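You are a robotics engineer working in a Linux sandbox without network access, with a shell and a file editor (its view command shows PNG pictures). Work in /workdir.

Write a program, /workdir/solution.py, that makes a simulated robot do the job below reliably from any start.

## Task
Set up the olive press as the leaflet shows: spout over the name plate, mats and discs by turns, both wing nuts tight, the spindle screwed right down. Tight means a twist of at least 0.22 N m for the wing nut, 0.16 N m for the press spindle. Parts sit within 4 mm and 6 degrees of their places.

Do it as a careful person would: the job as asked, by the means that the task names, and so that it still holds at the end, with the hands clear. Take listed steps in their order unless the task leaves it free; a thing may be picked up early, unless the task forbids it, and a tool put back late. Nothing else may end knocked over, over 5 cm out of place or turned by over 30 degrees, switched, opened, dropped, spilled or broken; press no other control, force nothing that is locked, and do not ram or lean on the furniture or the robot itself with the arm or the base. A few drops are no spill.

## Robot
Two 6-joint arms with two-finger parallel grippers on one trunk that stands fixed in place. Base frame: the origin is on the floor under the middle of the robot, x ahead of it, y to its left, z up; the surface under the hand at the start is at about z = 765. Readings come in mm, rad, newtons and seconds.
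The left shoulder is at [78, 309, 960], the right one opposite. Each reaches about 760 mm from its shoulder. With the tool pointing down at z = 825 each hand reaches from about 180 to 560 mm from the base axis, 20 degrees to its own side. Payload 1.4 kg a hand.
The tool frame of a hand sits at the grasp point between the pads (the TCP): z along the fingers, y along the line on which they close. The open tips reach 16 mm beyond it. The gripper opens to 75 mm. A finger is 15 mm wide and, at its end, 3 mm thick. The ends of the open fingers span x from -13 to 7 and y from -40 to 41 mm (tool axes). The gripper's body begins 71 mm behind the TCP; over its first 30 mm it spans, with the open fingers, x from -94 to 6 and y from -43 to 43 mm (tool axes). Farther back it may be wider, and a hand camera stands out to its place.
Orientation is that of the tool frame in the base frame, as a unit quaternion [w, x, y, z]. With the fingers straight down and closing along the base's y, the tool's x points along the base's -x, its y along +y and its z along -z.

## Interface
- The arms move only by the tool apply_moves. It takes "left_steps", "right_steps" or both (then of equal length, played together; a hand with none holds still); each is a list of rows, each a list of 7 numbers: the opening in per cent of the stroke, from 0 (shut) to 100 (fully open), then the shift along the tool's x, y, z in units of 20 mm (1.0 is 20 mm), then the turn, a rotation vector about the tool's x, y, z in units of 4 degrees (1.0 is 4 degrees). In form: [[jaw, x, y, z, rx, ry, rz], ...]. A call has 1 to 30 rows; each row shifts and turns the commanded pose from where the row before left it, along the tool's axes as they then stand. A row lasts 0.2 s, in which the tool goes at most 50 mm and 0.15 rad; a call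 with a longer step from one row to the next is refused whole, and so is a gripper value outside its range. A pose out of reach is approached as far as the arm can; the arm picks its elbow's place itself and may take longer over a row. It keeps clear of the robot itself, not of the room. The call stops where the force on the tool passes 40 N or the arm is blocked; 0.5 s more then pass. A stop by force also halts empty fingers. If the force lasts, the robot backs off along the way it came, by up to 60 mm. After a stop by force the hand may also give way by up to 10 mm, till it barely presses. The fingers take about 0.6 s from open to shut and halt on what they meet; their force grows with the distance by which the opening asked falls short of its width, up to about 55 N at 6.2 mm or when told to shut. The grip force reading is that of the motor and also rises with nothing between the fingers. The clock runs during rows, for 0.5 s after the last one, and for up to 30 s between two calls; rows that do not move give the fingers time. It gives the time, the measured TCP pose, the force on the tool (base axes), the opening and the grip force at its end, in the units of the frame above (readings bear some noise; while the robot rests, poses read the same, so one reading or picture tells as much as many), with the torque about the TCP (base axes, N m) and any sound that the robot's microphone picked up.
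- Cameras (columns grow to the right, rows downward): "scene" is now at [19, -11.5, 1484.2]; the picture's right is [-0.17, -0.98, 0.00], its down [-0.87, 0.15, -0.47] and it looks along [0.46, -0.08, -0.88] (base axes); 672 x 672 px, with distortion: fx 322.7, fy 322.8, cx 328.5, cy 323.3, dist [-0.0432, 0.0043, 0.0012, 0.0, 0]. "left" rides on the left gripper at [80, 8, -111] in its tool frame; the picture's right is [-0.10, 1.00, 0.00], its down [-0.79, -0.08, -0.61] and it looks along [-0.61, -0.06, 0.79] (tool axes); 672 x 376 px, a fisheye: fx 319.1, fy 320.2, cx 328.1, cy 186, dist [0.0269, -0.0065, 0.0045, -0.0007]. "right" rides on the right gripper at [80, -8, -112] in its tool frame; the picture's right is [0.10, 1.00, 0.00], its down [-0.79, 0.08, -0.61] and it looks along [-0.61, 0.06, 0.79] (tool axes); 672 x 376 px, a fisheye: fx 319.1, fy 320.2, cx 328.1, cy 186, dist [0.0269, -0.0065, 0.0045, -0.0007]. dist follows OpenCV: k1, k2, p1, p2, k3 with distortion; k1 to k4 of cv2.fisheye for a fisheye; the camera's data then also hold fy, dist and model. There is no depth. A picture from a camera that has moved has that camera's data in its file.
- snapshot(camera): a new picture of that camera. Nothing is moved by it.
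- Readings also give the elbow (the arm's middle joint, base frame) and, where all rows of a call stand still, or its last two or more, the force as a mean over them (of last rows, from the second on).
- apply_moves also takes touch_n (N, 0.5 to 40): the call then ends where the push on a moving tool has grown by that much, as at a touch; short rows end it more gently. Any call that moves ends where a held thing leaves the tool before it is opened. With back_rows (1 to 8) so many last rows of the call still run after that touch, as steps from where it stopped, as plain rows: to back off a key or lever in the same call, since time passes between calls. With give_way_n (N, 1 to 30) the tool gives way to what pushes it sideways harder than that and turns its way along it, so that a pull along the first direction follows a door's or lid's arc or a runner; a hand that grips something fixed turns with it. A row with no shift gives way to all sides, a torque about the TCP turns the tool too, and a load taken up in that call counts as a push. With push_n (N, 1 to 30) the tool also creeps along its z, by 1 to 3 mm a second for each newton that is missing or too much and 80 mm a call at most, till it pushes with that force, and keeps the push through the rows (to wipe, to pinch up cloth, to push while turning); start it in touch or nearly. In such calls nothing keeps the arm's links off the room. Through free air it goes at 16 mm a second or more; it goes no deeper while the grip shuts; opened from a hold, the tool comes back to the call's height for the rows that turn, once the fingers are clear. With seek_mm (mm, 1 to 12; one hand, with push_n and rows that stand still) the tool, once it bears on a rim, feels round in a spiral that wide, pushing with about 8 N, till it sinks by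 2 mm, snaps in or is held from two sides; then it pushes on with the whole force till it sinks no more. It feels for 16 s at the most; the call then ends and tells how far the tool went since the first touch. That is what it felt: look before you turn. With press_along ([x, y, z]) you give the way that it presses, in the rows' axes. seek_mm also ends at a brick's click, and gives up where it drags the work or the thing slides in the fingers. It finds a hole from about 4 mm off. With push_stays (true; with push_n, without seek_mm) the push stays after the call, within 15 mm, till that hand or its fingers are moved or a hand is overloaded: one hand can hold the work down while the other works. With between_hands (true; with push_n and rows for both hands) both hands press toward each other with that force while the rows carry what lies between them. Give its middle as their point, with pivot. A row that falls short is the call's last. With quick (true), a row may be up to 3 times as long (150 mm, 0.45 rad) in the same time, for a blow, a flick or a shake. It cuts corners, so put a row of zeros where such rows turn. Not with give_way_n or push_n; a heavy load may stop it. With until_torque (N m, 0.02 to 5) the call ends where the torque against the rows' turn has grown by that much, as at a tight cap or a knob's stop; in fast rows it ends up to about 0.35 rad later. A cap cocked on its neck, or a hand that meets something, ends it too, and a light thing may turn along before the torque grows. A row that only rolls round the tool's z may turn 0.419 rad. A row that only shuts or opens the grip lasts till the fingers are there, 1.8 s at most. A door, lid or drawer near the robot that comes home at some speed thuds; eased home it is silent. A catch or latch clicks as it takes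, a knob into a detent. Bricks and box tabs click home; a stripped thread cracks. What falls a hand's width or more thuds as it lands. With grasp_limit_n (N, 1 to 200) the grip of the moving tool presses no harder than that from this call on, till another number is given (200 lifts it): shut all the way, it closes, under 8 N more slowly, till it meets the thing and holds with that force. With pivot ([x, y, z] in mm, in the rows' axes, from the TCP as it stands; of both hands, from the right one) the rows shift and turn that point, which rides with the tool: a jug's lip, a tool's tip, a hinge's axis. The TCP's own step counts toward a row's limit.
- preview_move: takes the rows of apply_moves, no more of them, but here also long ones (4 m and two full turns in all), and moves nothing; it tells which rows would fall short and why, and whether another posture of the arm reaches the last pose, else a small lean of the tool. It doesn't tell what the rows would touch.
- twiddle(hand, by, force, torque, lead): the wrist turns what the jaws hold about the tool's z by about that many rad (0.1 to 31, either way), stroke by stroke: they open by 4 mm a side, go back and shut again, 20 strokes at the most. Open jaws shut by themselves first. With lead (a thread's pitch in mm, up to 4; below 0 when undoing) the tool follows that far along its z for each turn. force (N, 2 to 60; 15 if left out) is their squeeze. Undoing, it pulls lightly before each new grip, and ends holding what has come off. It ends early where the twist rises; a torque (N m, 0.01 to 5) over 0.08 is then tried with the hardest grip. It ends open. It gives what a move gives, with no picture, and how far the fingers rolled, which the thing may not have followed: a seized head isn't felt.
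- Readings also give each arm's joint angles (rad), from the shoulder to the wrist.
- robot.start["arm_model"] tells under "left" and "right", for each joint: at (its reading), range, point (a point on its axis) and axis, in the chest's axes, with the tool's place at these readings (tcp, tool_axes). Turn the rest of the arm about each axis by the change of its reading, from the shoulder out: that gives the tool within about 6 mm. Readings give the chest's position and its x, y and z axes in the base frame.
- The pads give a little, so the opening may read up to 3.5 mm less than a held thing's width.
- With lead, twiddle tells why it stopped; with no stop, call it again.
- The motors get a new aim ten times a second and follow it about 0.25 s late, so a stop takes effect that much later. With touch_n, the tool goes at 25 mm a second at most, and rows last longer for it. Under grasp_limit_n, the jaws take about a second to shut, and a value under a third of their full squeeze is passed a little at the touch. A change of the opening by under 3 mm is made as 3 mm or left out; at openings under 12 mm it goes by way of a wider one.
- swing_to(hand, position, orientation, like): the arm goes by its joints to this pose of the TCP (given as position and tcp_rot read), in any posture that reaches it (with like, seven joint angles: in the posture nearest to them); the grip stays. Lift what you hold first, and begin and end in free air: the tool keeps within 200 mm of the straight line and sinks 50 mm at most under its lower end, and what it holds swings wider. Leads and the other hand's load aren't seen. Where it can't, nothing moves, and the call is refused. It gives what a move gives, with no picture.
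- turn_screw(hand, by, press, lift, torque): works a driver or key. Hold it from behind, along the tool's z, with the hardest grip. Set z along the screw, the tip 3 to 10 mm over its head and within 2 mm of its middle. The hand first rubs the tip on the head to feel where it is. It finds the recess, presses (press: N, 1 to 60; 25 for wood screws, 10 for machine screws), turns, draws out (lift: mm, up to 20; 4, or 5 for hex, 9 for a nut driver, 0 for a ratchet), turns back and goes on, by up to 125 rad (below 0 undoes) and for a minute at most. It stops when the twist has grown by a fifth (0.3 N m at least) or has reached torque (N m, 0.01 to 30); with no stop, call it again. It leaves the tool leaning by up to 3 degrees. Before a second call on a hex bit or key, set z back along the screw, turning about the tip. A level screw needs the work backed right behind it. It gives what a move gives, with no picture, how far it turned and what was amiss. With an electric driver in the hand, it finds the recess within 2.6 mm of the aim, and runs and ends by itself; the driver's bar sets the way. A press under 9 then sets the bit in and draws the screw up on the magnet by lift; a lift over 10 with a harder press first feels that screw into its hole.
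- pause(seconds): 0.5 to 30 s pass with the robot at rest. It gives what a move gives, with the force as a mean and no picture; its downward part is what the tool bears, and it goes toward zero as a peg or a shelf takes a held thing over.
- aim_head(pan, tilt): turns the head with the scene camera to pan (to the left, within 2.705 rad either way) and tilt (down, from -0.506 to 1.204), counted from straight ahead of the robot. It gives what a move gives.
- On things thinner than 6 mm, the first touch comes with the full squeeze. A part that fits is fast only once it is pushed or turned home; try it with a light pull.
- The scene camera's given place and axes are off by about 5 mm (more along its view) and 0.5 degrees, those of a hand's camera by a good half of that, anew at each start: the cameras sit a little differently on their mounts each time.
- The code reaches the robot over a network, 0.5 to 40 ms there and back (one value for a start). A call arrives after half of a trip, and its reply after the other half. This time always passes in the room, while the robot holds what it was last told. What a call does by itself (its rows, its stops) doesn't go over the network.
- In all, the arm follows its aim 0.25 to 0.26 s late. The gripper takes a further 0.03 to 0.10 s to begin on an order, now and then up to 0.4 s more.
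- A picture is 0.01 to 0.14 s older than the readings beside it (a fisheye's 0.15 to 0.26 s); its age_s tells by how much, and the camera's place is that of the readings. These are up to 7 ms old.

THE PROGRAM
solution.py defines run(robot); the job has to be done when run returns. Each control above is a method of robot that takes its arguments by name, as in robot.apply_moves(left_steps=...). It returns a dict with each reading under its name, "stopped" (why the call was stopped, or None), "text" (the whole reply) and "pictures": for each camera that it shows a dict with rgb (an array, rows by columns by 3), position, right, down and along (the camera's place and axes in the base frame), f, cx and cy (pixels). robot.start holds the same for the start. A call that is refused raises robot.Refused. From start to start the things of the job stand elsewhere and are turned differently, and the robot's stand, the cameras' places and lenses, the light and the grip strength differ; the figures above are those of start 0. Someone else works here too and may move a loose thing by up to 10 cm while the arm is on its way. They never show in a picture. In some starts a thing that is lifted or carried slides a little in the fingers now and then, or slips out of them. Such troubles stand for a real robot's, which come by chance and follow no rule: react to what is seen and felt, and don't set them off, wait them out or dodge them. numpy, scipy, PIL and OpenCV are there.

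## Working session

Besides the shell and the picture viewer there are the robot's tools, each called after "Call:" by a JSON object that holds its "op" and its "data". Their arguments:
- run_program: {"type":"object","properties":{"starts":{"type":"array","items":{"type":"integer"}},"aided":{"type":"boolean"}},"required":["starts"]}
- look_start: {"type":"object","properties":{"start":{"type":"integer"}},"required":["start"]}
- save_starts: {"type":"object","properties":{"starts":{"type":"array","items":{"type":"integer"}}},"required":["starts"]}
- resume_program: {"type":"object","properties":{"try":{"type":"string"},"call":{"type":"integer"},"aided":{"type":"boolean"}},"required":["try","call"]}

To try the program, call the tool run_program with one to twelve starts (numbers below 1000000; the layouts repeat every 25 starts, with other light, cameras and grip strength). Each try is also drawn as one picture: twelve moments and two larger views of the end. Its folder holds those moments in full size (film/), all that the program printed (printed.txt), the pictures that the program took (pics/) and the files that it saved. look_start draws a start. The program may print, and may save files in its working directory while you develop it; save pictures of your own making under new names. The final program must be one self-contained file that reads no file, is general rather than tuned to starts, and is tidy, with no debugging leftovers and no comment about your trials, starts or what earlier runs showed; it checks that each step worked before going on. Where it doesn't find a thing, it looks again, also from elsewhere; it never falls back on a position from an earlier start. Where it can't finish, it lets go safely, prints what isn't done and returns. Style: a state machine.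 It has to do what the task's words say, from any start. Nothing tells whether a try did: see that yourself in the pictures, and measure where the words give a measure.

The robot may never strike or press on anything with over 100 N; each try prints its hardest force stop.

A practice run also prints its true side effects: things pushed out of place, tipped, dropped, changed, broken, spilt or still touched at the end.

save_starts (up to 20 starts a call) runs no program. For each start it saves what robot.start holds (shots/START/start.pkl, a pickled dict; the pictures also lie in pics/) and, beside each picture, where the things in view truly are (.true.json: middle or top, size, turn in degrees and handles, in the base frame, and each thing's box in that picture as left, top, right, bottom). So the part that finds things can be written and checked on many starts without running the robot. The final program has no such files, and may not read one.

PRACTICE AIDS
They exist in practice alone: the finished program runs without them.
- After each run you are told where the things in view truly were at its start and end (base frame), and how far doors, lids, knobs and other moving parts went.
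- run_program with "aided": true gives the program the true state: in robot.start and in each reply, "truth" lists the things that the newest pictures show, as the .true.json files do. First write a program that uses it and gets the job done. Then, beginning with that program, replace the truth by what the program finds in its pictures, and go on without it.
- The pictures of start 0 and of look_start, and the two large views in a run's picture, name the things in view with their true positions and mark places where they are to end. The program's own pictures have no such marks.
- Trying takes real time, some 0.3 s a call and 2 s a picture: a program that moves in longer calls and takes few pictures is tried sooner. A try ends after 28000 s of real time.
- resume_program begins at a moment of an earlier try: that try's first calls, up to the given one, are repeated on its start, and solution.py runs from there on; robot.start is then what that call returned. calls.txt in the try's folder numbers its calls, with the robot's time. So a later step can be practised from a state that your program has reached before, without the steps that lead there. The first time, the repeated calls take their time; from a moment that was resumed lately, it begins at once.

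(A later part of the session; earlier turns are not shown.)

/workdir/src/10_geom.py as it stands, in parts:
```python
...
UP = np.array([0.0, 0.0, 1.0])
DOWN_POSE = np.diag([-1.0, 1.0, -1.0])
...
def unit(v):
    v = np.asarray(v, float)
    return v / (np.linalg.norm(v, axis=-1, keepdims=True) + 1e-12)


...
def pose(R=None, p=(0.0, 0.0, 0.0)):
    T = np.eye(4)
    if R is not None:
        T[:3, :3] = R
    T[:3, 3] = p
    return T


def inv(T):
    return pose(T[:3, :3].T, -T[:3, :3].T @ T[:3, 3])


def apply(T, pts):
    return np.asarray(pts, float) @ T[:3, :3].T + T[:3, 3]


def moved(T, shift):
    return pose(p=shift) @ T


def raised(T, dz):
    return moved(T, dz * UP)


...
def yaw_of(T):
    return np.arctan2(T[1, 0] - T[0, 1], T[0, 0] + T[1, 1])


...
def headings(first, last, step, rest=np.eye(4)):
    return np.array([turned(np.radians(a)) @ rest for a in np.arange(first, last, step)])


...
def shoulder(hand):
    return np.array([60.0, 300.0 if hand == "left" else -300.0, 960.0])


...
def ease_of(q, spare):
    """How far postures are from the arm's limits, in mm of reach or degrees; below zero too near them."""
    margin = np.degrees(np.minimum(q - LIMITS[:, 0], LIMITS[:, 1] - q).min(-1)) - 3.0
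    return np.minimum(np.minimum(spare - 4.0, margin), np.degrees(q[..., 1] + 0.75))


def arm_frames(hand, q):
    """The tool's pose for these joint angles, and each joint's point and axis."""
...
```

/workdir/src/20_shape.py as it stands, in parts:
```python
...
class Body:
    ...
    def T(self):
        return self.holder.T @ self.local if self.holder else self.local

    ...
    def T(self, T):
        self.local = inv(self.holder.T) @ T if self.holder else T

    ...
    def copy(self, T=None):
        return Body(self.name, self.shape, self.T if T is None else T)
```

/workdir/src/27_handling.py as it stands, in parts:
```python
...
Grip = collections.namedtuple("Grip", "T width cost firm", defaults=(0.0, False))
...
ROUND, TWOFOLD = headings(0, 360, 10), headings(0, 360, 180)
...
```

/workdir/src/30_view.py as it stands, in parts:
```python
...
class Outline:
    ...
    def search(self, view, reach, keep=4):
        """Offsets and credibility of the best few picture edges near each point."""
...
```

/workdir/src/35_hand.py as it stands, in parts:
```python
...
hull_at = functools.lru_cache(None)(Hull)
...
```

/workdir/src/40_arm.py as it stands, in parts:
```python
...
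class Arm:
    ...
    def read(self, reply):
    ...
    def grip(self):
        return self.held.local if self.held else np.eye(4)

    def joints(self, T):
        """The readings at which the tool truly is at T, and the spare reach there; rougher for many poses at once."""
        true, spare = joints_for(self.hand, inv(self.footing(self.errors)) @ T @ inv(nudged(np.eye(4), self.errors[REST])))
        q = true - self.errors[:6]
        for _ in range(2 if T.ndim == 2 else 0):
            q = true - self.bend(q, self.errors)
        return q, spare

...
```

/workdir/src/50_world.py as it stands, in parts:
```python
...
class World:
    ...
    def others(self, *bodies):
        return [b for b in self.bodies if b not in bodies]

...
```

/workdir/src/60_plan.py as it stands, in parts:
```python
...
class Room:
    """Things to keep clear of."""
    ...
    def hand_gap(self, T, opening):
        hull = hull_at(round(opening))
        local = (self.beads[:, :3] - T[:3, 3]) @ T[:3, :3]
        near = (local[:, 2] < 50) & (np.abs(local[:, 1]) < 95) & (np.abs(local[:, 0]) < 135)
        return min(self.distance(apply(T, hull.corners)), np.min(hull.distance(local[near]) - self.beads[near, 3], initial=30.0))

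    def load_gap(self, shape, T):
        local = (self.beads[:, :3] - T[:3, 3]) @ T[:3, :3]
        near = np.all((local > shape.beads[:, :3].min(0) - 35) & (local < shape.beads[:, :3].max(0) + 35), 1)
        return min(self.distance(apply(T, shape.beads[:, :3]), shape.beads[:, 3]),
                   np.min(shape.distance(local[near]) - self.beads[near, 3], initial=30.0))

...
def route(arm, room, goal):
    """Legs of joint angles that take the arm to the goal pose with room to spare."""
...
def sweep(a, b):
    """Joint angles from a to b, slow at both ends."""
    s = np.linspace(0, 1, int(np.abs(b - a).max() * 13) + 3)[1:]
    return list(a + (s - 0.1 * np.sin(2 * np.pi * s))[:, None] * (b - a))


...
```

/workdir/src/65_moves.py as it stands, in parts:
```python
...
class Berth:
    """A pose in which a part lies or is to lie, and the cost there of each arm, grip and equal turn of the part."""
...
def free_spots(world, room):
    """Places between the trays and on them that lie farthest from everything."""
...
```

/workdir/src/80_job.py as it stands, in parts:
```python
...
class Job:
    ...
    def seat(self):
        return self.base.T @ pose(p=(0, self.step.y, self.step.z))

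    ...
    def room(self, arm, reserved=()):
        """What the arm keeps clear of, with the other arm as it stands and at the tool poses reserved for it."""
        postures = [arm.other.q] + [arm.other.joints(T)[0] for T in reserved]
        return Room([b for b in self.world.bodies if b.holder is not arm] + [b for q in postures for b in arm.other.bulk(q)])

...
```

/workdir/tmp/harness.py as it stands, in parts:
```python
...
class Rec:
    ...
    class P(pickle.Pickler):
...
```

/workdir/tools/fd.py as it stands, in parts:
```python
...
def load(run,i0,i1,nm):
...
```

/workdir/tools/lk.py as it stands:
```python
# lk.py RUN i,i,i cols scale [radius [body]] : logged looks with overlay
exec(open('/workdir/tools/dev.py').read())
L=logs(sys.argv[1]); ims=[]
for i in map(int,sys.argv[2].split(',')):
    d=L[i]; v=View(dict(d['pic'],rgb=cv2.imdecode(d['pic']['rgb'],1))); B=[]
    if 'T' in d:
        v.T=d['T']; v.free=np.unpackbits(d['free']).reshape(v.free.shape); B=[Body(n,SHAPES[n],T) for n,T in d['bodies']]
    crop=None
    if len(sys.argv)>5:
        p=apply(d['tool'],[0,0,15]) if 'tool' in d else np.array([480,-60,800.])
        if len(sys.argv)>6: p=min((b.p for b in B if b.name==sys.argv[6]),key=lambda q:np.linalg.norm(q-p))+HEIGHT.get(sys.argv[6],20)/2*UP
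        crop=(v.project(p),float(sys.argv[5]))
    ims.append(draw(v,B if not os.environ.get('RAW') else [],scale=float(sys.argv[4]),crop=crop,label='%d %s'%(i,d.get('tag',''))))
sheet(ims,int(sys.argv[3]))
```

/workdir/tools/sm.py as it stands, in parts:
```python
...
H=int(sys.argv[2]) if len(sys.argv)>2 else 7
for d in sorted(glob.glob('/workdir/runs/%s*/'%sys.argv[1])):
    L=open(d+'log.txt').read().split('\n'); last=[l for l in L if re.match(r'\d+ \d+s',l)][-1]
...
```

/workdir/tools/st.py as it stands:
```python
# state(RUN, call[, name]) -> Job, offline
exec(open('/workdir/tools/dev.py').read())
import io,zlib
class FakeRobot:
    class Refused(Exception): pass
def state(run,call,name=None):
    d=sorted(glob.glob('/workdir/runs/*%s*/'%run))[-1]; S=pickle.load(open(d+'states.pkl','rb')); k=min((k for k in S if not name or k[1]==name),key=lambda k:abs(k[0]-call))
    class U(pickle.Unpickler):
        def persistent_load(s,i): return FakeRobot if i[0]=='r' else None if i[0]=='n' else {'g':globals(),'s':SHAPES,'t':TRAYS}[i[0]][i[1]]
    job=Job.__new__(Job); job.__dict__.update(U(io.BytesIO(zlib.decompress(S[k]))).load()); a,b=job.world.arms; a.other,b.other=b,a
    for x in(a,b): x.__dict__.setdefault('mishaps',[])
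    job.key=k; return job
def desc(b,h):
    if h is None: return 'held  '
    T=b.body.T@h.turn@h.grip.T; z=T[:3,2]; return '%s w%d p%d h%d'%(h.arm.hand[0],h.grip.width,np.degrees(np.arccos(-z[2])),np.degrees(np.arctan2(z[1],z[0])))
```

```bash
cd /workdir; cat > tmp/t.py <<'EOF'
exec(open('tools/dev.py').read())
import re,collections
O=pickle.load(open('runs/031_start100/pv.pkl','rb')); C=collections.Counter()
for h,qs,t in O:
    m=re.search(r'\(row (\d+): ([^;)]*)',t); C[h,m.group(2) if m else t[:60]]+=1
print(C)
n=0
for h,qs,t in O:
    m=re.search(r'\(row (\d+): ([^;)]*); short by ([\d.]+) mm and ([\d.]+)',t)
    if m and n<45:
        n+=1; i=int(m.group(1))-1; T,P,_=arm_frames(h,qs[i]); print(h[0],i,m.group(2)[:34],m.group(3),m.group(4),np.degrees(qs[i]).round(),T[:3,3].round(),P[2].round(),P[3].round())
EOF
python tmp/t.py | sed 's/  */ /g; s/\. / /g; s/\.\]/]/g'
```

```text
Counter({('right', 'every row is in reach'): 324, ('left', 'every row is in reach'): 317, ('left', "the arm would meet the robot's body"): 30, ('right', "the arm would meet the robot's body"): 25, ('left', 'the arm would meet the other arm'): 3, ('right', 'the arm would meet the other arm'): 1})
r 25 the arm would meet the robot's bod 5.0 0.017 [-34 -8 157 21 16 69] [ 220 -399 799] [ 44 -290 1221] [ 194 -389 1044]
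r 24 the arm would meet the robot's bod 3.0 0.052 [ 50 50 132 77 -61 -14] [ 233 -310 895] [ 202 -128 1129] [233 -91 882]
r 24 the arm would meet the robot's bod 17.0 0.07 [ 78 -10 154 5 -61 -39] [ 236 -104 885] [ 55 -325 1220] [ 94 -137 1057]
r 25 the arm would meet the robot's bod 7.0 0.035 [ 71 20 160 -74 -74 6] [302 -97 893] [ 96 -197 1209] [ 117 -138 964]
r 27 the arm would meet the robot's bod 15.0 0.035 [ 73 23 129 -41 -17 -6] [243 164 891] [ 95 -181 1202] [ 143 -19 1015]
r 26 the arm would meet the robot's bod 8.0 0.017 [ 70 32 109 -5 -30 -20] [291 135 841] [ 114 -150 1184] [ 182 38 1032]
r 25 the arm would meet the robot's bod 11.0 0.035 [ 14 -11 162 -10 7 1] [ 304 -217 821] [ 29 -308 1219] [ 196 -266 1034]
r 27 the arm would meet the robot's bod 11.0 0.035 [ 69 41 118 -66 -17 -44] [289 231 907] [ 131 -120 1159] [183 15 952]
r 25 the arm would meet the robot's bod 6.0 0.087 [ 52 -32 167 16 -74 -40] [ 265 -284 909] [ -13 -393 1185] [ 120 -223 1054]
r 25 the arm would meet the robot's bod 6.0 0.035 [ 55 8 143 -4 20 95] [256 4 831] [ 92 -255 1222] [ 192 -116 1036]
r 25 the arm would meet the robot's bod 2.0 0.087 [ 33 48 131 67 -46 26] [ 219 -356 858] [ 242 -183 1136] [ 296 -148 892]
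r 27 the arm would meet the robot's bod 23.0 0.052 [ 74 42 110 -40 -34 -31] [285 220 854] [ 114 -112 1157] [161 51 970]
r 27 the arm would meet the robot's bod 15.0 0.07 [ 35 29 173 -75 -15 -74] [ 308 -128 786] [ 180 -215 1191] [ 151 -235 942]
r 27 the arm would meet the other arm 15.0 0.035 [ 84 66 31 71 -75 65] [ 287 186 1014] [ 89 -40 1067] [ 117 209 1093]
r 22 the arm would meet the robot's bod 5.0 0.035 [ 4 -3 144 42 -35 -25] [ 223 -369 853] [ 64 -300 1224] [ 266 -286 1073]
r 24 the arm would meet the robot's bod 9.0 0.035 [ 22 -20 166 -2 -23 -7] [ 280 -273 825] [ -3 -326 1209] [ 167 -256 1037]
r 27 the arm would meet the robot's bod 32.0 0.052 [ 82 51 92 -5 -58 1] [271 169 819] [ 92 -78 1127] [120 116 968]
r 27 the arm would meet the robot's bod 18.0 0.07 [ 71 43 121 -4 -48 103] [329 15 795] [ 124 -112 1154] [164 6 935]
r 27 the arm would meet the robot's bod 26.0 0.035 [ 80 62 51 40 -26 -6] [225 246 826] [ 104 -51 1085] [ 147 194 1046]
r 26 the arm would meet the robot's bod 4.0 0.035 [ 61 36 103 82 -55 -95] [ 281 -135 871] [ 146 -147 1173] [ 248 33 1029]
r 12 the arm would meet the robot's bod 12.0 0.14 [ 44 34 128 68 -11 70] [ 195 -271 830] [ 180 -185 1180] [278 -91 968]
r 27 the arm would meet the robot's bod 4.0 0.035 [ 13 -42 174 -7 -32 -2] [ 292 -336 878] [ -92 -335 1157] [ 125 -285 1037]
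r 24 the arm would meet the robot's bod 16.0 0.035 [ 44 4 149 -7 -10 -15] [ 290 -102 810] [ 88 -273 1223] [ 207 -157 1033]
r 24 the arm would meet the robot's bod 4.0 0.052 [ 71 -6 153 45 -39 84] [ 236 -212 881] [ 57 -309 1222] [ 116 -132 1052]
r 24 the arm would meet the robot's bod 8.0 0.035 [-19 -39 146 40 36 -10] [ 265 -261 957] [ -78 -252 1165] [ 160 -335 1151]
r 25 the arm would meet the robot's bod 1.0 0.07 [ 6 -19 164 28 -58 -102] [ 228 -400 847] [ -5 -307 1210] [ 183 -287 1043]
l 26 the arm would meet the robot's bod 13.0 0.035 [-63 -8 155 3 25 20] [221 105 827] [ 53 313 1222] [ 135 150 1048]
l 26 the arm would meet the robot's bod 3.0 0.0 [-66 40 93 56 7 -20] [225 11 810] [ 136 125 1161] [ 224 -76 1037]
l 27 the arm would meet the robot's bod 4.0 0.017 [ -69 49 77 31 -21 -111] [ 241 -234 821] [ 137 96 1134] [ 220 -122 1038]
l 27 the arm would meet the other arm 12.0 0.035 [-83 53 58 49 13 -79] [ 203 -242 877] [ 87 71 1120] [ 116 -177 1091]
l 26 the arm would meet the robot's bod 21.0 0.052 [-70 59 90 -35 -19 -65] [ 260 -308 799] [ 142 67 1095] [ 202 -100 916]
l 27 the arm would meet the robot's bod 12.0 0.035 [-90 40 83 43 81 101] [ 217 -170 947] [ 60 112 1164] [ 59 -127 1083]
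l 26 the arm would meet the robot's bod 39.0 0.105 [-73 58 107 -79 39 40] [ 317 -236 860] [ 133 67 1099] [170 -50 878]
l 23 the arm would meet the robot's bod 3.0 0.035 [-60 34 138 35 49 -18] [248 245 810] [ 145 154 1178] [191 76 943]
l 26 the arm would meet the robot's bod 32.0 0.07 [-80 44 101 5 77 30] [292 -93 850] [ 97 100 1150] [131 -88 984]
l 26 the arm would meet the robot's bod 11.0 0.07 [-45 -26 164 19 9 -65] [238 213 835] [ -8 368 1197] [ 140 220 1056]
l 24 the arm would meet the robot's bod 3.0 0.052 [ 63 -9 151 47 -73 -73] [254 356 906] [ 49 279 1220] [ 141 456 1066]
l 27 the arm would meet the other arm 11.0 0.017 [-82 56 61 23 34 13] [ 223 -277 856] [ 92 63 1107] [ 125 -180 1049]
l 27 the arm would meet the robot's bod 22.0 0.052 [-72 57 105 -69 6 -6] [ 273 -272 829] [ 136 70 1103] [177 -56 888]
l 20 the arm would meet the robot's bod 7.0 0.087 [-50 27 132 55 28 -45] [233 256 833] [ 150 192 1195] [243 81 988]
l 27 the arm would meet the robot's bod 45.0 0.105 [-78 50 86 -13 -11 -82] [ 209 -320 858] [ 108 84 1131] [ 154 -125 997]
l 25 the arm would meet the robot's bod 11.0 0.035 [-78 19 121 3 69 31] [281 -35 911] [ 82 195 1209] [ 125 -3 1058]
l 27 the arm would meet the robot's bod 14.0 0.035 [-81 34 126 -75 35 -7] [ 240 -194 941] [ 87 134 1178] [109 -2 967]
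l 27 the arm would meet the robot's bod 24.0 0.052 [-74 62 93 -76 53 -32] [ 355 -210 882] [ 128 57 1085] [171 -96 888]
l 26 the arm would meet the robot's bod 27.0 0.035 [-74 65 48 42 41 48] [ 300 -228 819] [ 132 51 1073] [ 201 -188 1032]
```

```bash
cd /workdir; cat > tmp/t.py <<'EOF'
exec(open('tools/st.py').read())
import re
j=state('028_start100',1123,'pick'); h=j.hold; a=h.arm; T=h.back(j.part.T@h.turn@h.grip.T)
o=a.other; o.q=o.goal=o.joints(pose(DOWN_POSE, shoulder(o.hand) * [1, 1.55, 1] + [195, 0, 30]))[0]; a.opening=31
out,over,back=route(a,j.room(a),T); P=out[1:] + sweep(out[-1], over) + back
for q in P[::3]+P[-1:]:
    T,p,_=arm_frames('left',q); print(np.degrees(q).round(),T[:3,3].round(),apply(T,hull_at(31).corners)[:,0].min().round())
O=pickle.load(open('runs/031_start100/pv.pkl','rb')); good=[];bad=[]
for h,qs,t in O:
    m=re.search(r'\(row (\d+): ([^;)]*)',t); n=int(m.group(1))-1 if m else 28
    good+=[(h,q) for q in qs[max(n-6,0):n]]
    if m and 'body' in m.group(2): bad.append((h,qs[n]))
def feat(h,q):
    T,p,_=arm_frames(h,q); c=apply(T,hull_at(60).corners); k=c[:,0].argmin(); 
    up=p[1]+np.linspace(0,1,8)[:,None]*(p[2]-p[1])
    return [c[k,0],c[k,1],c[k,2],p[3][0],p[3][1],p[3][2],p[4][0],np.linalg.norm(c[:,None]-np.vstack([p[0]-60*UP,up]),axis=2).min()]
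G=np.array([feat(*x) for x in good]);B=np.array([feat(*x) for x in bad])
import matplotlib
EOF
python tmp/t.py 2>&1 | tail -20; cat >> tmp/t.py <<'EOF'
EOF
sed -i 's/^import matplotlib/for i in (0,3,6,7): print(i,np.percentile(G[:,i],[0,.5,2,5,20]).round(),np.percentile(B[:,i],[0,20,50,80,100]).round())\nprint(B[np.argsort(B[:,0])].round().astype(int))/' tmp/t.py; python tmp/t.py | tail -59 | sed 's/  */ /g' | paste - - 
```

```text
[ 33.   7.  95.  80.  -1. -33.] [265. 456. 990.] 162.0
[ 26.  10.  93.  80.  -1. -36.] [295. 440. 983.] 191.0
[ 14.  17.  88.  78.  -1. -41.] [347. 398. 969.] 248.0
[ -4.  27.  81.  77.  -2. -49.] [405. 307. 941.] 332.0
[-23.  37.  73.  75.  -2. -58.] [428. 180. 903.] 390.0
[-39.  46.  67.  73.  -2. -66.] [405.  65. 866.] 347.0
[-49.  51.  63.  72.  -2. -70.] [371.  -3. 841.] 294.0
[-54.  54.  60.  72.  -2. -73.] [346. -37. 827.] 262.0
[-54.  54.  60.  72.  -2. -73.] [346. -37. 827.] 262.0
Traceback (most recent call last):
  File "/workdir/tmp/t.py", line 18, in <module>
    import matplotlib
ModuleNotFoundError: No module named 'matplotlib'
0 [ 28. 49. 81. 108. 169.] [ 25. 94. 125. 152. 196.]	3 [ 65. 111. 140. 165. 229.] [ 59. 128. 168. 212. 296.]
6 [ 65. 120. 155. 185. 250.] [ 59. 140. 187. 219. 276.]	7 [ 27. 50. 68. 93. 142.] [ 21. 89. 182. 263. 293.]
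[[ 25 -156 989 59 -127 1083 59 256]	 [ 40 350 983 121 384 1175 128 21]
 [ 53 167 860 88 162 1073 94 96]	 [ 64 -90 982 94 -137 1057 102 139]
 [ 64 173 870 135 150 1048 152 97]	 [ 72 -149 991 116 -132 1052 112 102]
 [ 79 -74 969 109 -2 967 121 250]	 [ 84 378 865 141 456 1066 136 89]
 [ 86 -461 897 194 -389 1044 204 127]	 [ 88 176 906 120 116 968 127 286]
 [ 93 -84 868 130 -67 951 133 252]	 [ 94 -291 992 160 -335 1151 198 38]
 [ 97 -58 983 125 -3 1058 134 267]	 [ 99 -255 854 120 -223 1054 142 75]
 [ 103 -113 901 131 -88 984 138 290]	 [ 107 -261 872 154 -125 997 167 293]
 [ 108 -94 935 117 -138 964 141 181]	 [ 108 -251 860 167 -256 1037 207 59]
 [ 111 121 878 147 194 1046 153 249]	 [ 115 -275 959 266 -286 1073 263 42]
 [ 117 255 980 168 384 1086 178 62]	 [ 117 -316 864 125 -285 1037 184 70]
 [ 120 -61 872 248 33 1029 224 196]	 [ 124 40 999 143 -19 1015 163 267]
 [ 124 212 1003 140 220 1056 160 96]	 [ 124 104 997 129 150 1004 160 182]
 [ 124 163 808 161 51 970 180 280]	 [ 125 -208 837 201 -188 1032 209 260]
 [ 126 -107 949 167 -127 1033 165 248]	 [ 127 -211 996 233 -91 882 187 35]
 [ 128 -100 911 163 -88 996 167 278]	 [ 130 -155 864 207 -157 1033 236 143]
 [ 131 174 852 183 15 952 210 264]	 [ 131 -176 862 278 -91 968 237 119]
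 [ 132 38 862 164 6 935 173 257]	 [ 133 68 856 175 67 928 175 199]
 [ 134 93 880 191 76 943 173 76]	 [ 134 52 843 182 38 1032 199 282]
 [ 136 -257 863 196 -266 1034 241 95]	 [ 137 -91 810 151 -235 942 199 127]
 [ 140 133 870 212 147 1047 215 168]	 [ 148 -378 925 183 -287 1043 192 89]
 [ 151 -42 885 192 -116 1036 215 203]	 [ 152 -128 880 170 -50 878 192 253]
 [ 152 -180 910 171 -96 888 190 258]	 [ 156 -260 834 202 -100 916 224 284]
 [ 159 -236 907 220 -122 1038 230 268]	 [ 162 -111 882 177 -56 888 200 260]
 [ 163 253 828 251 341 947 219 119]	 [ 163 168 845 243 81 988 217 132]
 [ 165 8 874 173 66 895 204 231]	 [ 166 -241 804 246 -107 791 276 260]
 [ 167 2 879 224 -76 1037 219 173]	 [ 168 -280 819 296 -148 892 239 87]
 [ 196 -229 803 213 -160 771 235 263]]	
```

```bash
cd /workdir; for s in 100 121 103 124; do echo == $s; for h in l r; do grep -E "^[0-9]+ $h travel<park" runs/028_start$s/trace.txt | sed -E 's/^([0-9]+) .*pos\[([^]]*)\].*/\1:\2/; s/\.[0-9]//g; s/, /,/g' | awk -F'[:,]' '$2<290 && $3*$3>420*420' | tr '\n' ' ' | cut -c1-900; echo; done; done
```

```text
== 100
39:257,460,989 40:258,460,988 67:258,458,988 96:257,457,991 157:257,457,989 158:256,457,988 247:237,476,1004 248:255,458,991 526:262,457,988 556:258,458,988 860:258,460,986 1157:261,461,985 1166:259,459,985 1172:261,460,984 1180:260,459,986 1188:260,462,986 1194:261,460,986 1200:261,462,985 1208:260,462,986 1214:261,461,984 1220:262,460,984 1228:260,460,984 1234:261,460,986 1240:262,461,986 1246:260,460,986 1252:259,462,986 1258:261,462,986 1264:261,461,986 1270:261,460,985 1278:260,460,986 1284:263,461,986 1290:260,461,985 1296:261,461,986 1304:261,463,985 1310:260,461,985 1316:259,459,982 1326:261,462,986 1336:260,461,985 1342:261,461,987 1350:261,463,986 1356:260,460,984 1362:260,461,985 1370:260,461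,988 1376:260,460,985 1384:260,462,984 1390:261,462,985 1396:260,461,985 1404:261,461,986 1410:260,462,986 1416:261,462,986 1422:259,460,986 1428:259,463,986 1434:261,463,986 1440:261,460,

7:260,-465,989 128:258,-465,990 189:256,-465,990 218:259,-464,989 288:256,-465,991 396:261,-466,990 497:259,-466,990 1125:258,-468,988 1162:258,-468,988 1169:259,-467,988 1177:254,-464,989 1183:258,-466,991 1191:259,-467,989 1197:260,-466,989 1203:261,-464,987 1211:258,-467,990 1217:259,-467,989 1225:258,-468,987 1231:258,-466,988 1237:259,-465,991 1243:258,-467,991 1249:258,-465,988 1255:259,-467,990 1261:260,-465,992 1267:259,-468,989 1275:258,-466,988 1281:258,-468,987 1287:260,-467,989 1293:259,-467,991 1301:259,-467,989 1307:259,-465,987 1313:258,-466,989 1321:260,-464,989 1333:257,-463,988 1339:257,-467,989 1347:258,-466,988 1353:260,-466,990 1359:257,-465,991 1367:257,-465,990 1373:259,-464,989 1379:259,-465,990 1387:258,-467,988 1393:258,-465,991 1401:260,-467,990 1407:259,-465,990 1413:260,-467,990 1419:258,-467,990 1425:258,-464,989 1431:259,-466,989 1437:258,-465,988 1443:260,

== 121
42:254,466,990 43:253,465,990 69:254,467,989 226:255,466,989 227:256,466,989 253:254,465,989 338:254,465,990 364:254,465,989 419:255,465,988 469:255,463,988 503:257,462,988 504:254,465,988 535:254,465,989 825:253,463,988 856:253,465,987 927:256,465,986 1133:259,466,986 1365:249,462,993 

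1:255,-466,990 8:248,-474,990 182:232,-474,982 249:248,-427,1002 250:232,-472,981 276:261,-463,980 277:231,-473,982 311:231,-474,983 361:231,-473,982 387:263,-459,975 388:233,-473,983 572:233,-473,981 915:246,-472,991 1347:248,-474,991 

== 103
13:254,469,990 44:253,469,992 45:253,469,991 72:255,470,991 229:256,470,989 230:256,470,989 316:256,469,990 342:256,469,991 372:255,470,989 402:255,467,990 670:252,466,991 701:252,466,992 1036:254,467,992 1059:255,466,992 

1:253,-466,990 8:252,-460,991 17:252,-461,991 102:253,-461,991 208:254,-461,991 259:252,-463,991 287:252,-462,989 421:252,-460,992 1023:252,-462,992 1046:254,-463,990 1276:249,-458,990 

== 124
12:259,465,989 43:257,463,990 69:259,463,988 96:256,461,989 171:257,464,989 172:256,464,990 259:257,463,990 298:258,464,990 329:259,464,990 330:259,464,990 374:259,464,989 657:253,462,990 688:253,461,990 1005:256,462,989 1026:256,462,989 1117:255,463,989 

7:256,-462,992 16:255,-463,992 127:255,-461,993 202:254,-461,991 231:256,-461,991 393:255,-462,992 992:254,-462,991 1014:255,-462,990 1037:254,-461,990 1233:258,-464,988 
```

```bash
cd /workdir; python tools/lk.py 028_start105 61,62,63,64 2 1
```

```text
(no output)
```

View /workdir/tmp/m.png

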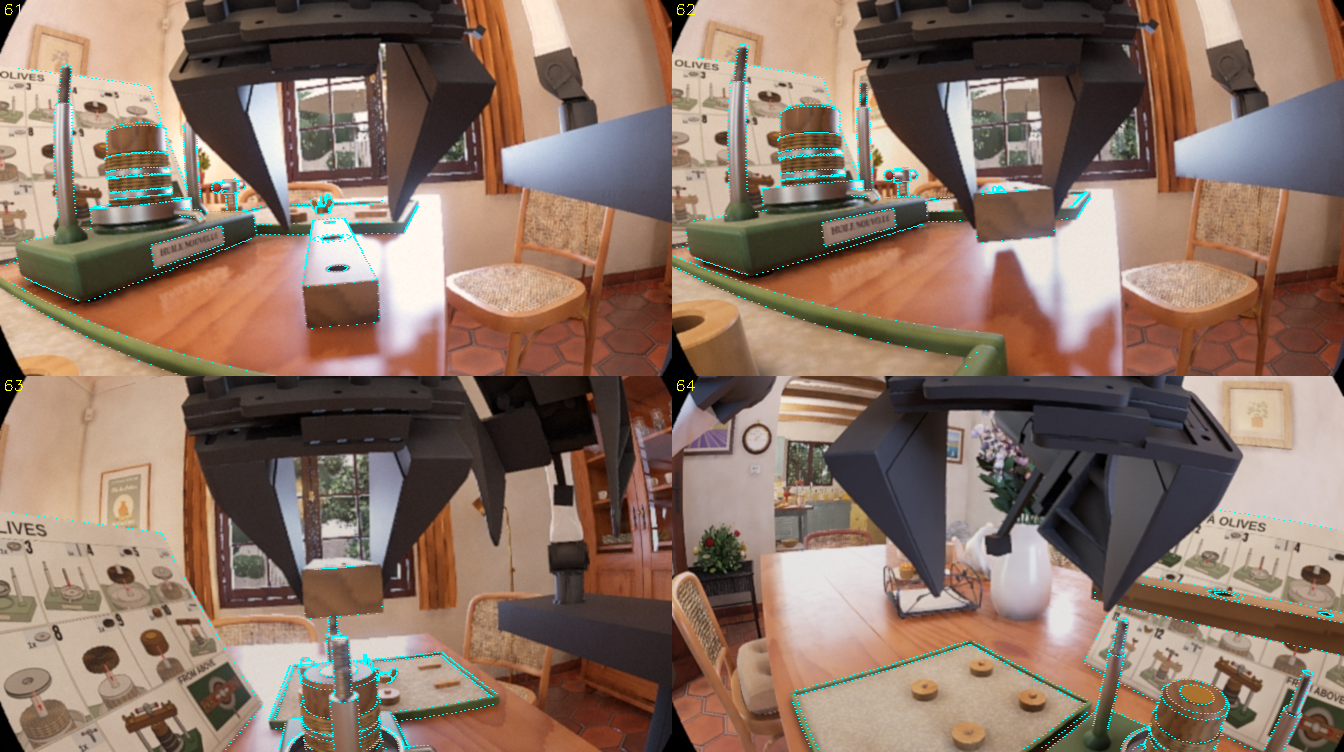

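```bash
cd /workdir; cat > tools/fs.py <<'EOF'
# fs.py RUNglob [part]: fit attempts
import sys,glob,re,collections
for d in sorted(sum([glob.glob('/workdir/runs/%s*/'%g) for g in sys.argv[1].split(',')],[])):
    try: L=open(d+'log.txt').read().split('\n')
    except: continue
    out=[];cur=None
    for l in L:
        m=re.match(r'\d+ \d+s (\w+) (\w*) ?(.*)',l)
        if m:
            cur=None
            if m.group(1)=='FIT': cur=[m.group(2),m.group(3),0]; out.append(cur)
        elif cur and 'lower' in l: cur[2]+=1
    if len(sys.argv)>2: print(d.split('/')[-2],*['%s:%d'%(re.sub(r'(l|r)\w+ (w\d+) o\d+ ',r'\1 \2 ',o[1]),o[2]) for o in out if o[0]==sys.argv[2]],sep=' | ')
    else: print(d.split('/')[-2],*['%s%d'%(o[0][:2],o[2]) for o in out])
EOF
python tools/fs.py 026,027,028;  python tools/fs.py 025,026,027,028 beam | grep '|'
```

```text
026_start75
026_start79
026_start81
026_start89
026_start92
026_start95
026_start96
026_start97
027_start75 be1 sp1
027_start79 be1 sp1
027_start81 be1 sp2
027_start89 be1 sp1
027_start92 be1 sp1
027_start96 be1 sp1
028_start100 pa1 pi1 pi1 ma1 di1 ma1 di1 ma1 bl2 be8 be8 be2 nu1 nu1 sp1
028_start103 pa1 pi1 ma1 di8 di1 ma1 di1 ma1 bl1 be1 nu1 nu1 sp1
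028_start104 pa1
028_start105 pa1 pi1 ma1 di1 ma1 di2 ma1 bl1 be2
028_start106 pa1 pi1 ma1 di1 ma1 di1 ma1 bl1 be3 nu1 nu1 sp1
028_start111 pa1
028_start113 pa1 pi1 ma1 di1 ma1 di1 ma1 bl1 be2 nu1 nu1 sp1
028_start116 pa1 pi1 ma2 di1 ma1 di1 ma1 bl1 be1 nu1 nu1 sp1
028_start117 pa1 pa1 pi1 ma3 di1 ma1 di1 ma2 bl1 be1 nu1 nu1 sp2
028_start120 pa1 pi1 ma8 ma8 ma8 ma0 ma7 di8 di8 di8 di8 di2
028_start121 pa1 pi1 ma6 di2 ma1 di1 ma1 bl3 be1 nu1 nu1 sp1
028_start124 pa1 pa1 pi1 ma1 di2 ma1 di1 ma1 bl2 be1 nu2 nu1 sp1
025_start50 | l w33 p46 h-90:5
025_start53 | r w21 p88 h-9:2
025_start54 | l w33 p52 h-89:4
025_start55 | r w33 p52 h90:3
025_start56 | l w33 p48 h-91:1
025_start61 | r w33 p52 h90:2
025_start62 | r w33 p49 h90:1
025_start67 | l w33 p49 h-89:1
025_start69 | r w33 p50 h89:1
025_start71 | r w33 p39 h90:1
027_start75 | l w33 p51 h-89:1
027_start79 | l w33 p53 h-90:1
027_start81 | r w33 p27 h89:1
027_start89 | l w33 p50 h-90:1
027_start92 | l w33 p47 h-89:1
027_start96 | r w33 p40 h90:1
028_start100 | l w33 p53 h-90:8 | l w33 p62 h-97:8 | l w33 p62 h-91:2
028_start103 | r w21 p88 h-8:1
028_start105 | l w33 p53 h-90:2
028_start106 | l w33 p47 h-90:3
028_start113 | r w33 p49 h89:2
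028_start116 | r w33 p29 h89:1
028_start117 | l w33 p52 h-90:1
028_start121 | r w33 p45 h87:1
028_start124 | r w33 p49 h90:1
```

```bash
cd /workdir; cat > tmp/t.py <<'EOF'
exec(open('tools/st.py').read())
j=state('028_start105',311,'carry'); b=j.part; a=b.holder; print(j.key, a.opening, b.local, inv(b.local)[:3,3], np.degrees(a.q), a.joints(a.T)[1])
room=Room(j.world.others(b)); grips=[Grip(inv(b.local),a.opening+2)]
part=Room([b]); 
for o in (41,49): print(o,[round(part.hand_gap(a.T@pose(p=d*w),o),1) for w in (unit(a.T[2,:3]*[1,0,1]),-UP) for d in (0,8,20,40)])
B=Berth(j.world.arms,room,b.copy(j.seat),grips,TWOFOLD,(0,42)); print(B.cost)
print([ease_of(*a.joints(raised(j.seat@t@inv(b.local),dz))) for t in TWOFOLD for dz in (0,42)])
print(list(free_spots(j.world,room)))
for spot in free_spots(j.world,room):
    for T in headings(0,180,20):
        s=b.copy(moved(T,spot)); 
        if room.load_gap(s.shape,raised(s.T,6))>4: print(spot,np.degrees(yaw_of(T)).round(),Berth(j.world.arms,room,s,grips,TWOFOLD,(0,30)).cost[1])
EOF
python tmp/t.py
```

```text
(311, 'carry') 31.6 [[ -0.04  -0.61  -0.79 -39.95]
 [ -1.     0.08  -0.02   7.84]
 [  0.08   0.79  -0.61  80.47]
 [  0.     0.     0.     1.  ]] [  0.07 -88.48  17.42] [-13.41  59.59  28.59  80.5  -49.78 -70.99] 4.633356266014232
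41 [np.float64(3.0), np.float64(3.0), np.float64(4.0), np.float64(16.6), np.float64(3.0), np.float64(3.7), np.float64(3.9), np.float64(17.3)]
49 [np.float64(6.7), np.float64(6.6), np.float64(7.3), np.float64(16.6), np.float64(6.7), np.float64(7.3), np.float64(7.9), np.float64(17.3)]
[[[ 0. inf]]

 [[inf inf]]]
[np.float64(-217.641730796935), np.float64(-227.22540120246015), np.float64(7.296756012347089), np.float64(-7.816269158915816)]
[array([371.11, -30.  , 765.  ]), array([371.11,  30.  , 765.  ]), array([ 551.11, -300.  ,  773.  ])]
[371.11 -30.   765.  ] 0.0 [[inf inf]]
[371.11 -30.   765.  ] 20.0 [[inf inf]]
[371.11 -30.   765.  ] 40.0 [[inf inf]]
[371.11 -30.   765.  ] 60.0 [[inf inf]]
[371.11 -30.   765.  ] 80.0 [[inf inf]]
[371.11 -30.   765.  ] 100.0 [[inf inf]]
[371.11 -30.   765.  ] 120.0 [[inf inf]]
[371.11 -30.   765.  ] 140.0 [[inf inf]]
[371.11 -30.   765.  ] 160.0 [[inf inf]]
[371.11  30.   765.  ] 40.0 [[inf inf]]
[371.11  30.   765.  ] 60.0 [[inf inf]]
[371.11  30.   765.  ] 80.0 [[inf inf]]
[371.11  30.   765.  ] 100.0 [[inf inf]]
[371.11  30.   765.  ] 120.0 [[inf inf]]
[371.11  30.   765.  ] 140.0 [[inf inf]]
```

```bash
cd /workdir; for d in runs/028_start* runs/025_start*; do grep -A4 -E "INSPECT pan" $d/log.txt | grep -E "^ +\[|Setback" | sed -E 's/.*\](l|r) pan ([0-9./]+) d[^ ]+ \[.*\] (y[-0-9]+) t[0-9.]+ (TRUE \[[^]]*\] z[0-9.]+ (y[-0-9]+))?.*/\1 \2 \3 T\5/; s/Setback with the pan: it sits/!!/' | tr '\n' '|'; echo " ${d##*start}"; done | cut -c1-200
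```

```text
r 0.65/179 y0 Ty-90|l 0.73/269 y0 Ty-90|  [12]r pin 0.59/42 d0.3/0.3 [345.5 129.  772.7] y10 t0.3 TRUE [346.0, 129.0] z773.0 y-88 t0| 100
r 0.59/171 y0 Ty-91|l 0.70/233 y4 Ty-91|  [12]r pin 0.67/44 d0.5/0.2 [345.3 122.9 772.6] y19 t0.4 TRUE [345.0, 124.0] z773.0 y-91 t0| 103
r 0.58/174 y1 Ty-89|l 0.72/247 y-3 Ty-89|  [12]r pin 0.00/0 d0.0/0.0 [344.5 116.4 772.7] y1 t0.5 TRUE [346.0, 118.0] z773.0 y-90 t0| 104
r 0.67/141 y-1 Ty-90|l 0.81/267 y0 Ty-90|  [12]r pin 0.51/48 d1.0/0.4 [378.8 171.7 772.9] y60 t0.4 TRUE [380.0, 171.0] z773.0 y-90 t0| 105
l 0.78/193 y-1 Ty-91|r 0.84/277 y-1 Ty-91|  [15]r pin 0.67/42 d0.4/0.1 [333.3 119.1 772.7] y10 t0.1 TRUE [330.0, 122.0] z773.0 y-90 t0| 106
r 0.62/172 y1 Ty-89|l 0.80/236 y-3 Ty-89|Setback with the pin: no free way for the right arm.| 111
l 0.67/128 y-2 Ty-90|r 0.83/268 y1 Ty-90|  [20]r pin 0.63/44 d0.2/0.1 [335.5 134.3 772.9] y20 t0.2 TRUE [336.0, 133.0] z773.0 y-89 t0| 113
r 0.59/138 y-3 Ty-90|l 0.71/269 y1 Ty-90|  [12]r pin 0.58/49 d0.3/0.3 [378.7 174.7 773. ] y49 t0.8 TRUE [379.0, 175.0] z773.0 y-91 t0 LOW leaflet 0.17/58| 116
r 0.61/173 y2 Ty-88|l 0.78/256 y6 Ty-88|!! 1.0 mm and 6.0 degrees off.|l 0.68/159 y-4 Ty-90|r 0.83/267 y-0 Ty-90|  [18]r pin 0.59/44 d0.1/0.3 [332.9 128.9 772.6] y19 t0.4 TRUE [333.0, 126.0] z773.0 y-
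r 0.71/141 y-0 Ty-90|l 0.78/257 y0 Ty-90|  [12]r pin 0.73/43 d0.1/0.2 [336.1 135.2 772.7] y10 t0.2 TRUE [336.0, 136.0] z773.0 y-93 t0| 120
r 0.82/145 y-0 Ty-90|l 0.77/269 y0 Ty-90|  [12]r pin 0.62/42 d0.3/0.2 [333.8 130.6 772.9] y110 t0.2 TRUE [331.0, 129.0] z773.0 y-92 t0| 121
r 0.76/192 y1 Ty-89|l 0.78/243 y5 Ty-89|!! 1.0 mm and 5.0 degrees off.|l 0.80/162 y-2 Ty-90|r 0.82/264 y-2 Ty-90|  [18]r pin 0.67/42 d0.2/0.1 [333.  124.9 772.6] y20 t0.6 TRUE [333.0, 123.0] z773.0 y-
r 0.74/159 y-1 Ty-90|l 0.80/260 y-0 Ty-90|  [12]r pin 0.64/43 d0.8/0.3 [348.  127.6 772.6] y100 t0.3 TRUE [346.0, 129.0] z773.0 y-88 t0| 50
r 0.66/172 y2 Ty-88|l 0.83/268 y2 Ty-88|  [16]r pin 0.64/44 d0.5/0.1 [345.2 123.7 772.6] y18 t0.4 TRUE [345.0, 124.0] z773.0 y-91 t0 LOW disc 0.05/29| 53
r 0.77/167 y1 Ty-89|l 0.82/264 y2 Ty-89|  [12]r pin 0.62/44 d0.5/0.2 [342.4 117.8 772.6] y30 t0.4 TRUE [346.0, 118.0] z773.0 y-90 t0| 54
r 0.65/177 y1 Ty-89|l 0.77/262 y1 Ty-89|  [12]r pin 0.58/46 d0.8/0.3 [378.8 170.1 772.7] y60 t0.3 TRUE [380.0, 171.0] z773.0 y-90 t0| 55
l 0.78/192 y-0 Ty-91|r 0.78/276 y-1 Ty-91|  [19]r pin 0.56/43 d0.4/0.4 [330.2 119.4 772.6] y10 t0.4 TRUE [330.0, 122.0] z773.0 y-90 t0| 56
r 0.67/174 y-1 Ty-90|l 0.76/248 y-2 Ty-90|  [19]r pin 0.66/43 d0.4/0.1 [323.6 127.6 772.8] y9 t0.6 TRUE [323.0, 128.0] z773.0 y-92 t0 LOW leaflet 0.22/51| 61
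r 0.83/180 y1 Ty-90|l 0.78/268 y0 Ty-90|  [12]r pin 0.59/44 d0.8/0.4 [336.3 130.1 772.6] y20 t0.3 TRUE [338.0, 131.0] z773.0 y-88 t0| 62
r 0.79/208 y0 Ty-90|l 0.78/252 y0 Ty-90|  [12]r pin 0.62/42 d0.3/0.2 [337.3 136.  772.7] y20 t0.2 TRUE [336.0, 133.0] z773.0 y-89 t0| 63
l 0.67/168 y-1 Ty-89|r 0.75/238 y0 Ty-89|  [49]r pin 0.71/46 d0.6/0.3 [379.7 173.4 772.6] y50 t0.2 TRUE [378.0, 175.0] z773.0 y-91 t0| 66
r 0.79/178 y1 Ty-89|l 0.79/245 y2 Ty-89|  [12]r pin 0.64/44 d0.4/0.3 [330.9 128.  772.7] y20 t0.4 TRUE [333.0, 126.0] z773.0 y-92 t0| 67
r 0.80/189 y-0 Ty-90|l 0.76/267 y-0 Ty-90|  [12]r pin 0.70/44 d0.3/0.3 [330.8 129.6 772.8] y10 t0.3 TRUE [333.0, 131.0] z773.0 y-95 t0| 69
l 0.80/156 y-2 Ty-90|r 0.77/275 y-3 Ty-90|  [21]r pin 0.45/45 d0.2/0.5 [329.3 130.2 772.7] y30 t0.4 TRUE [331.0, 129.0] z773.0 y-92 t0| 71
```

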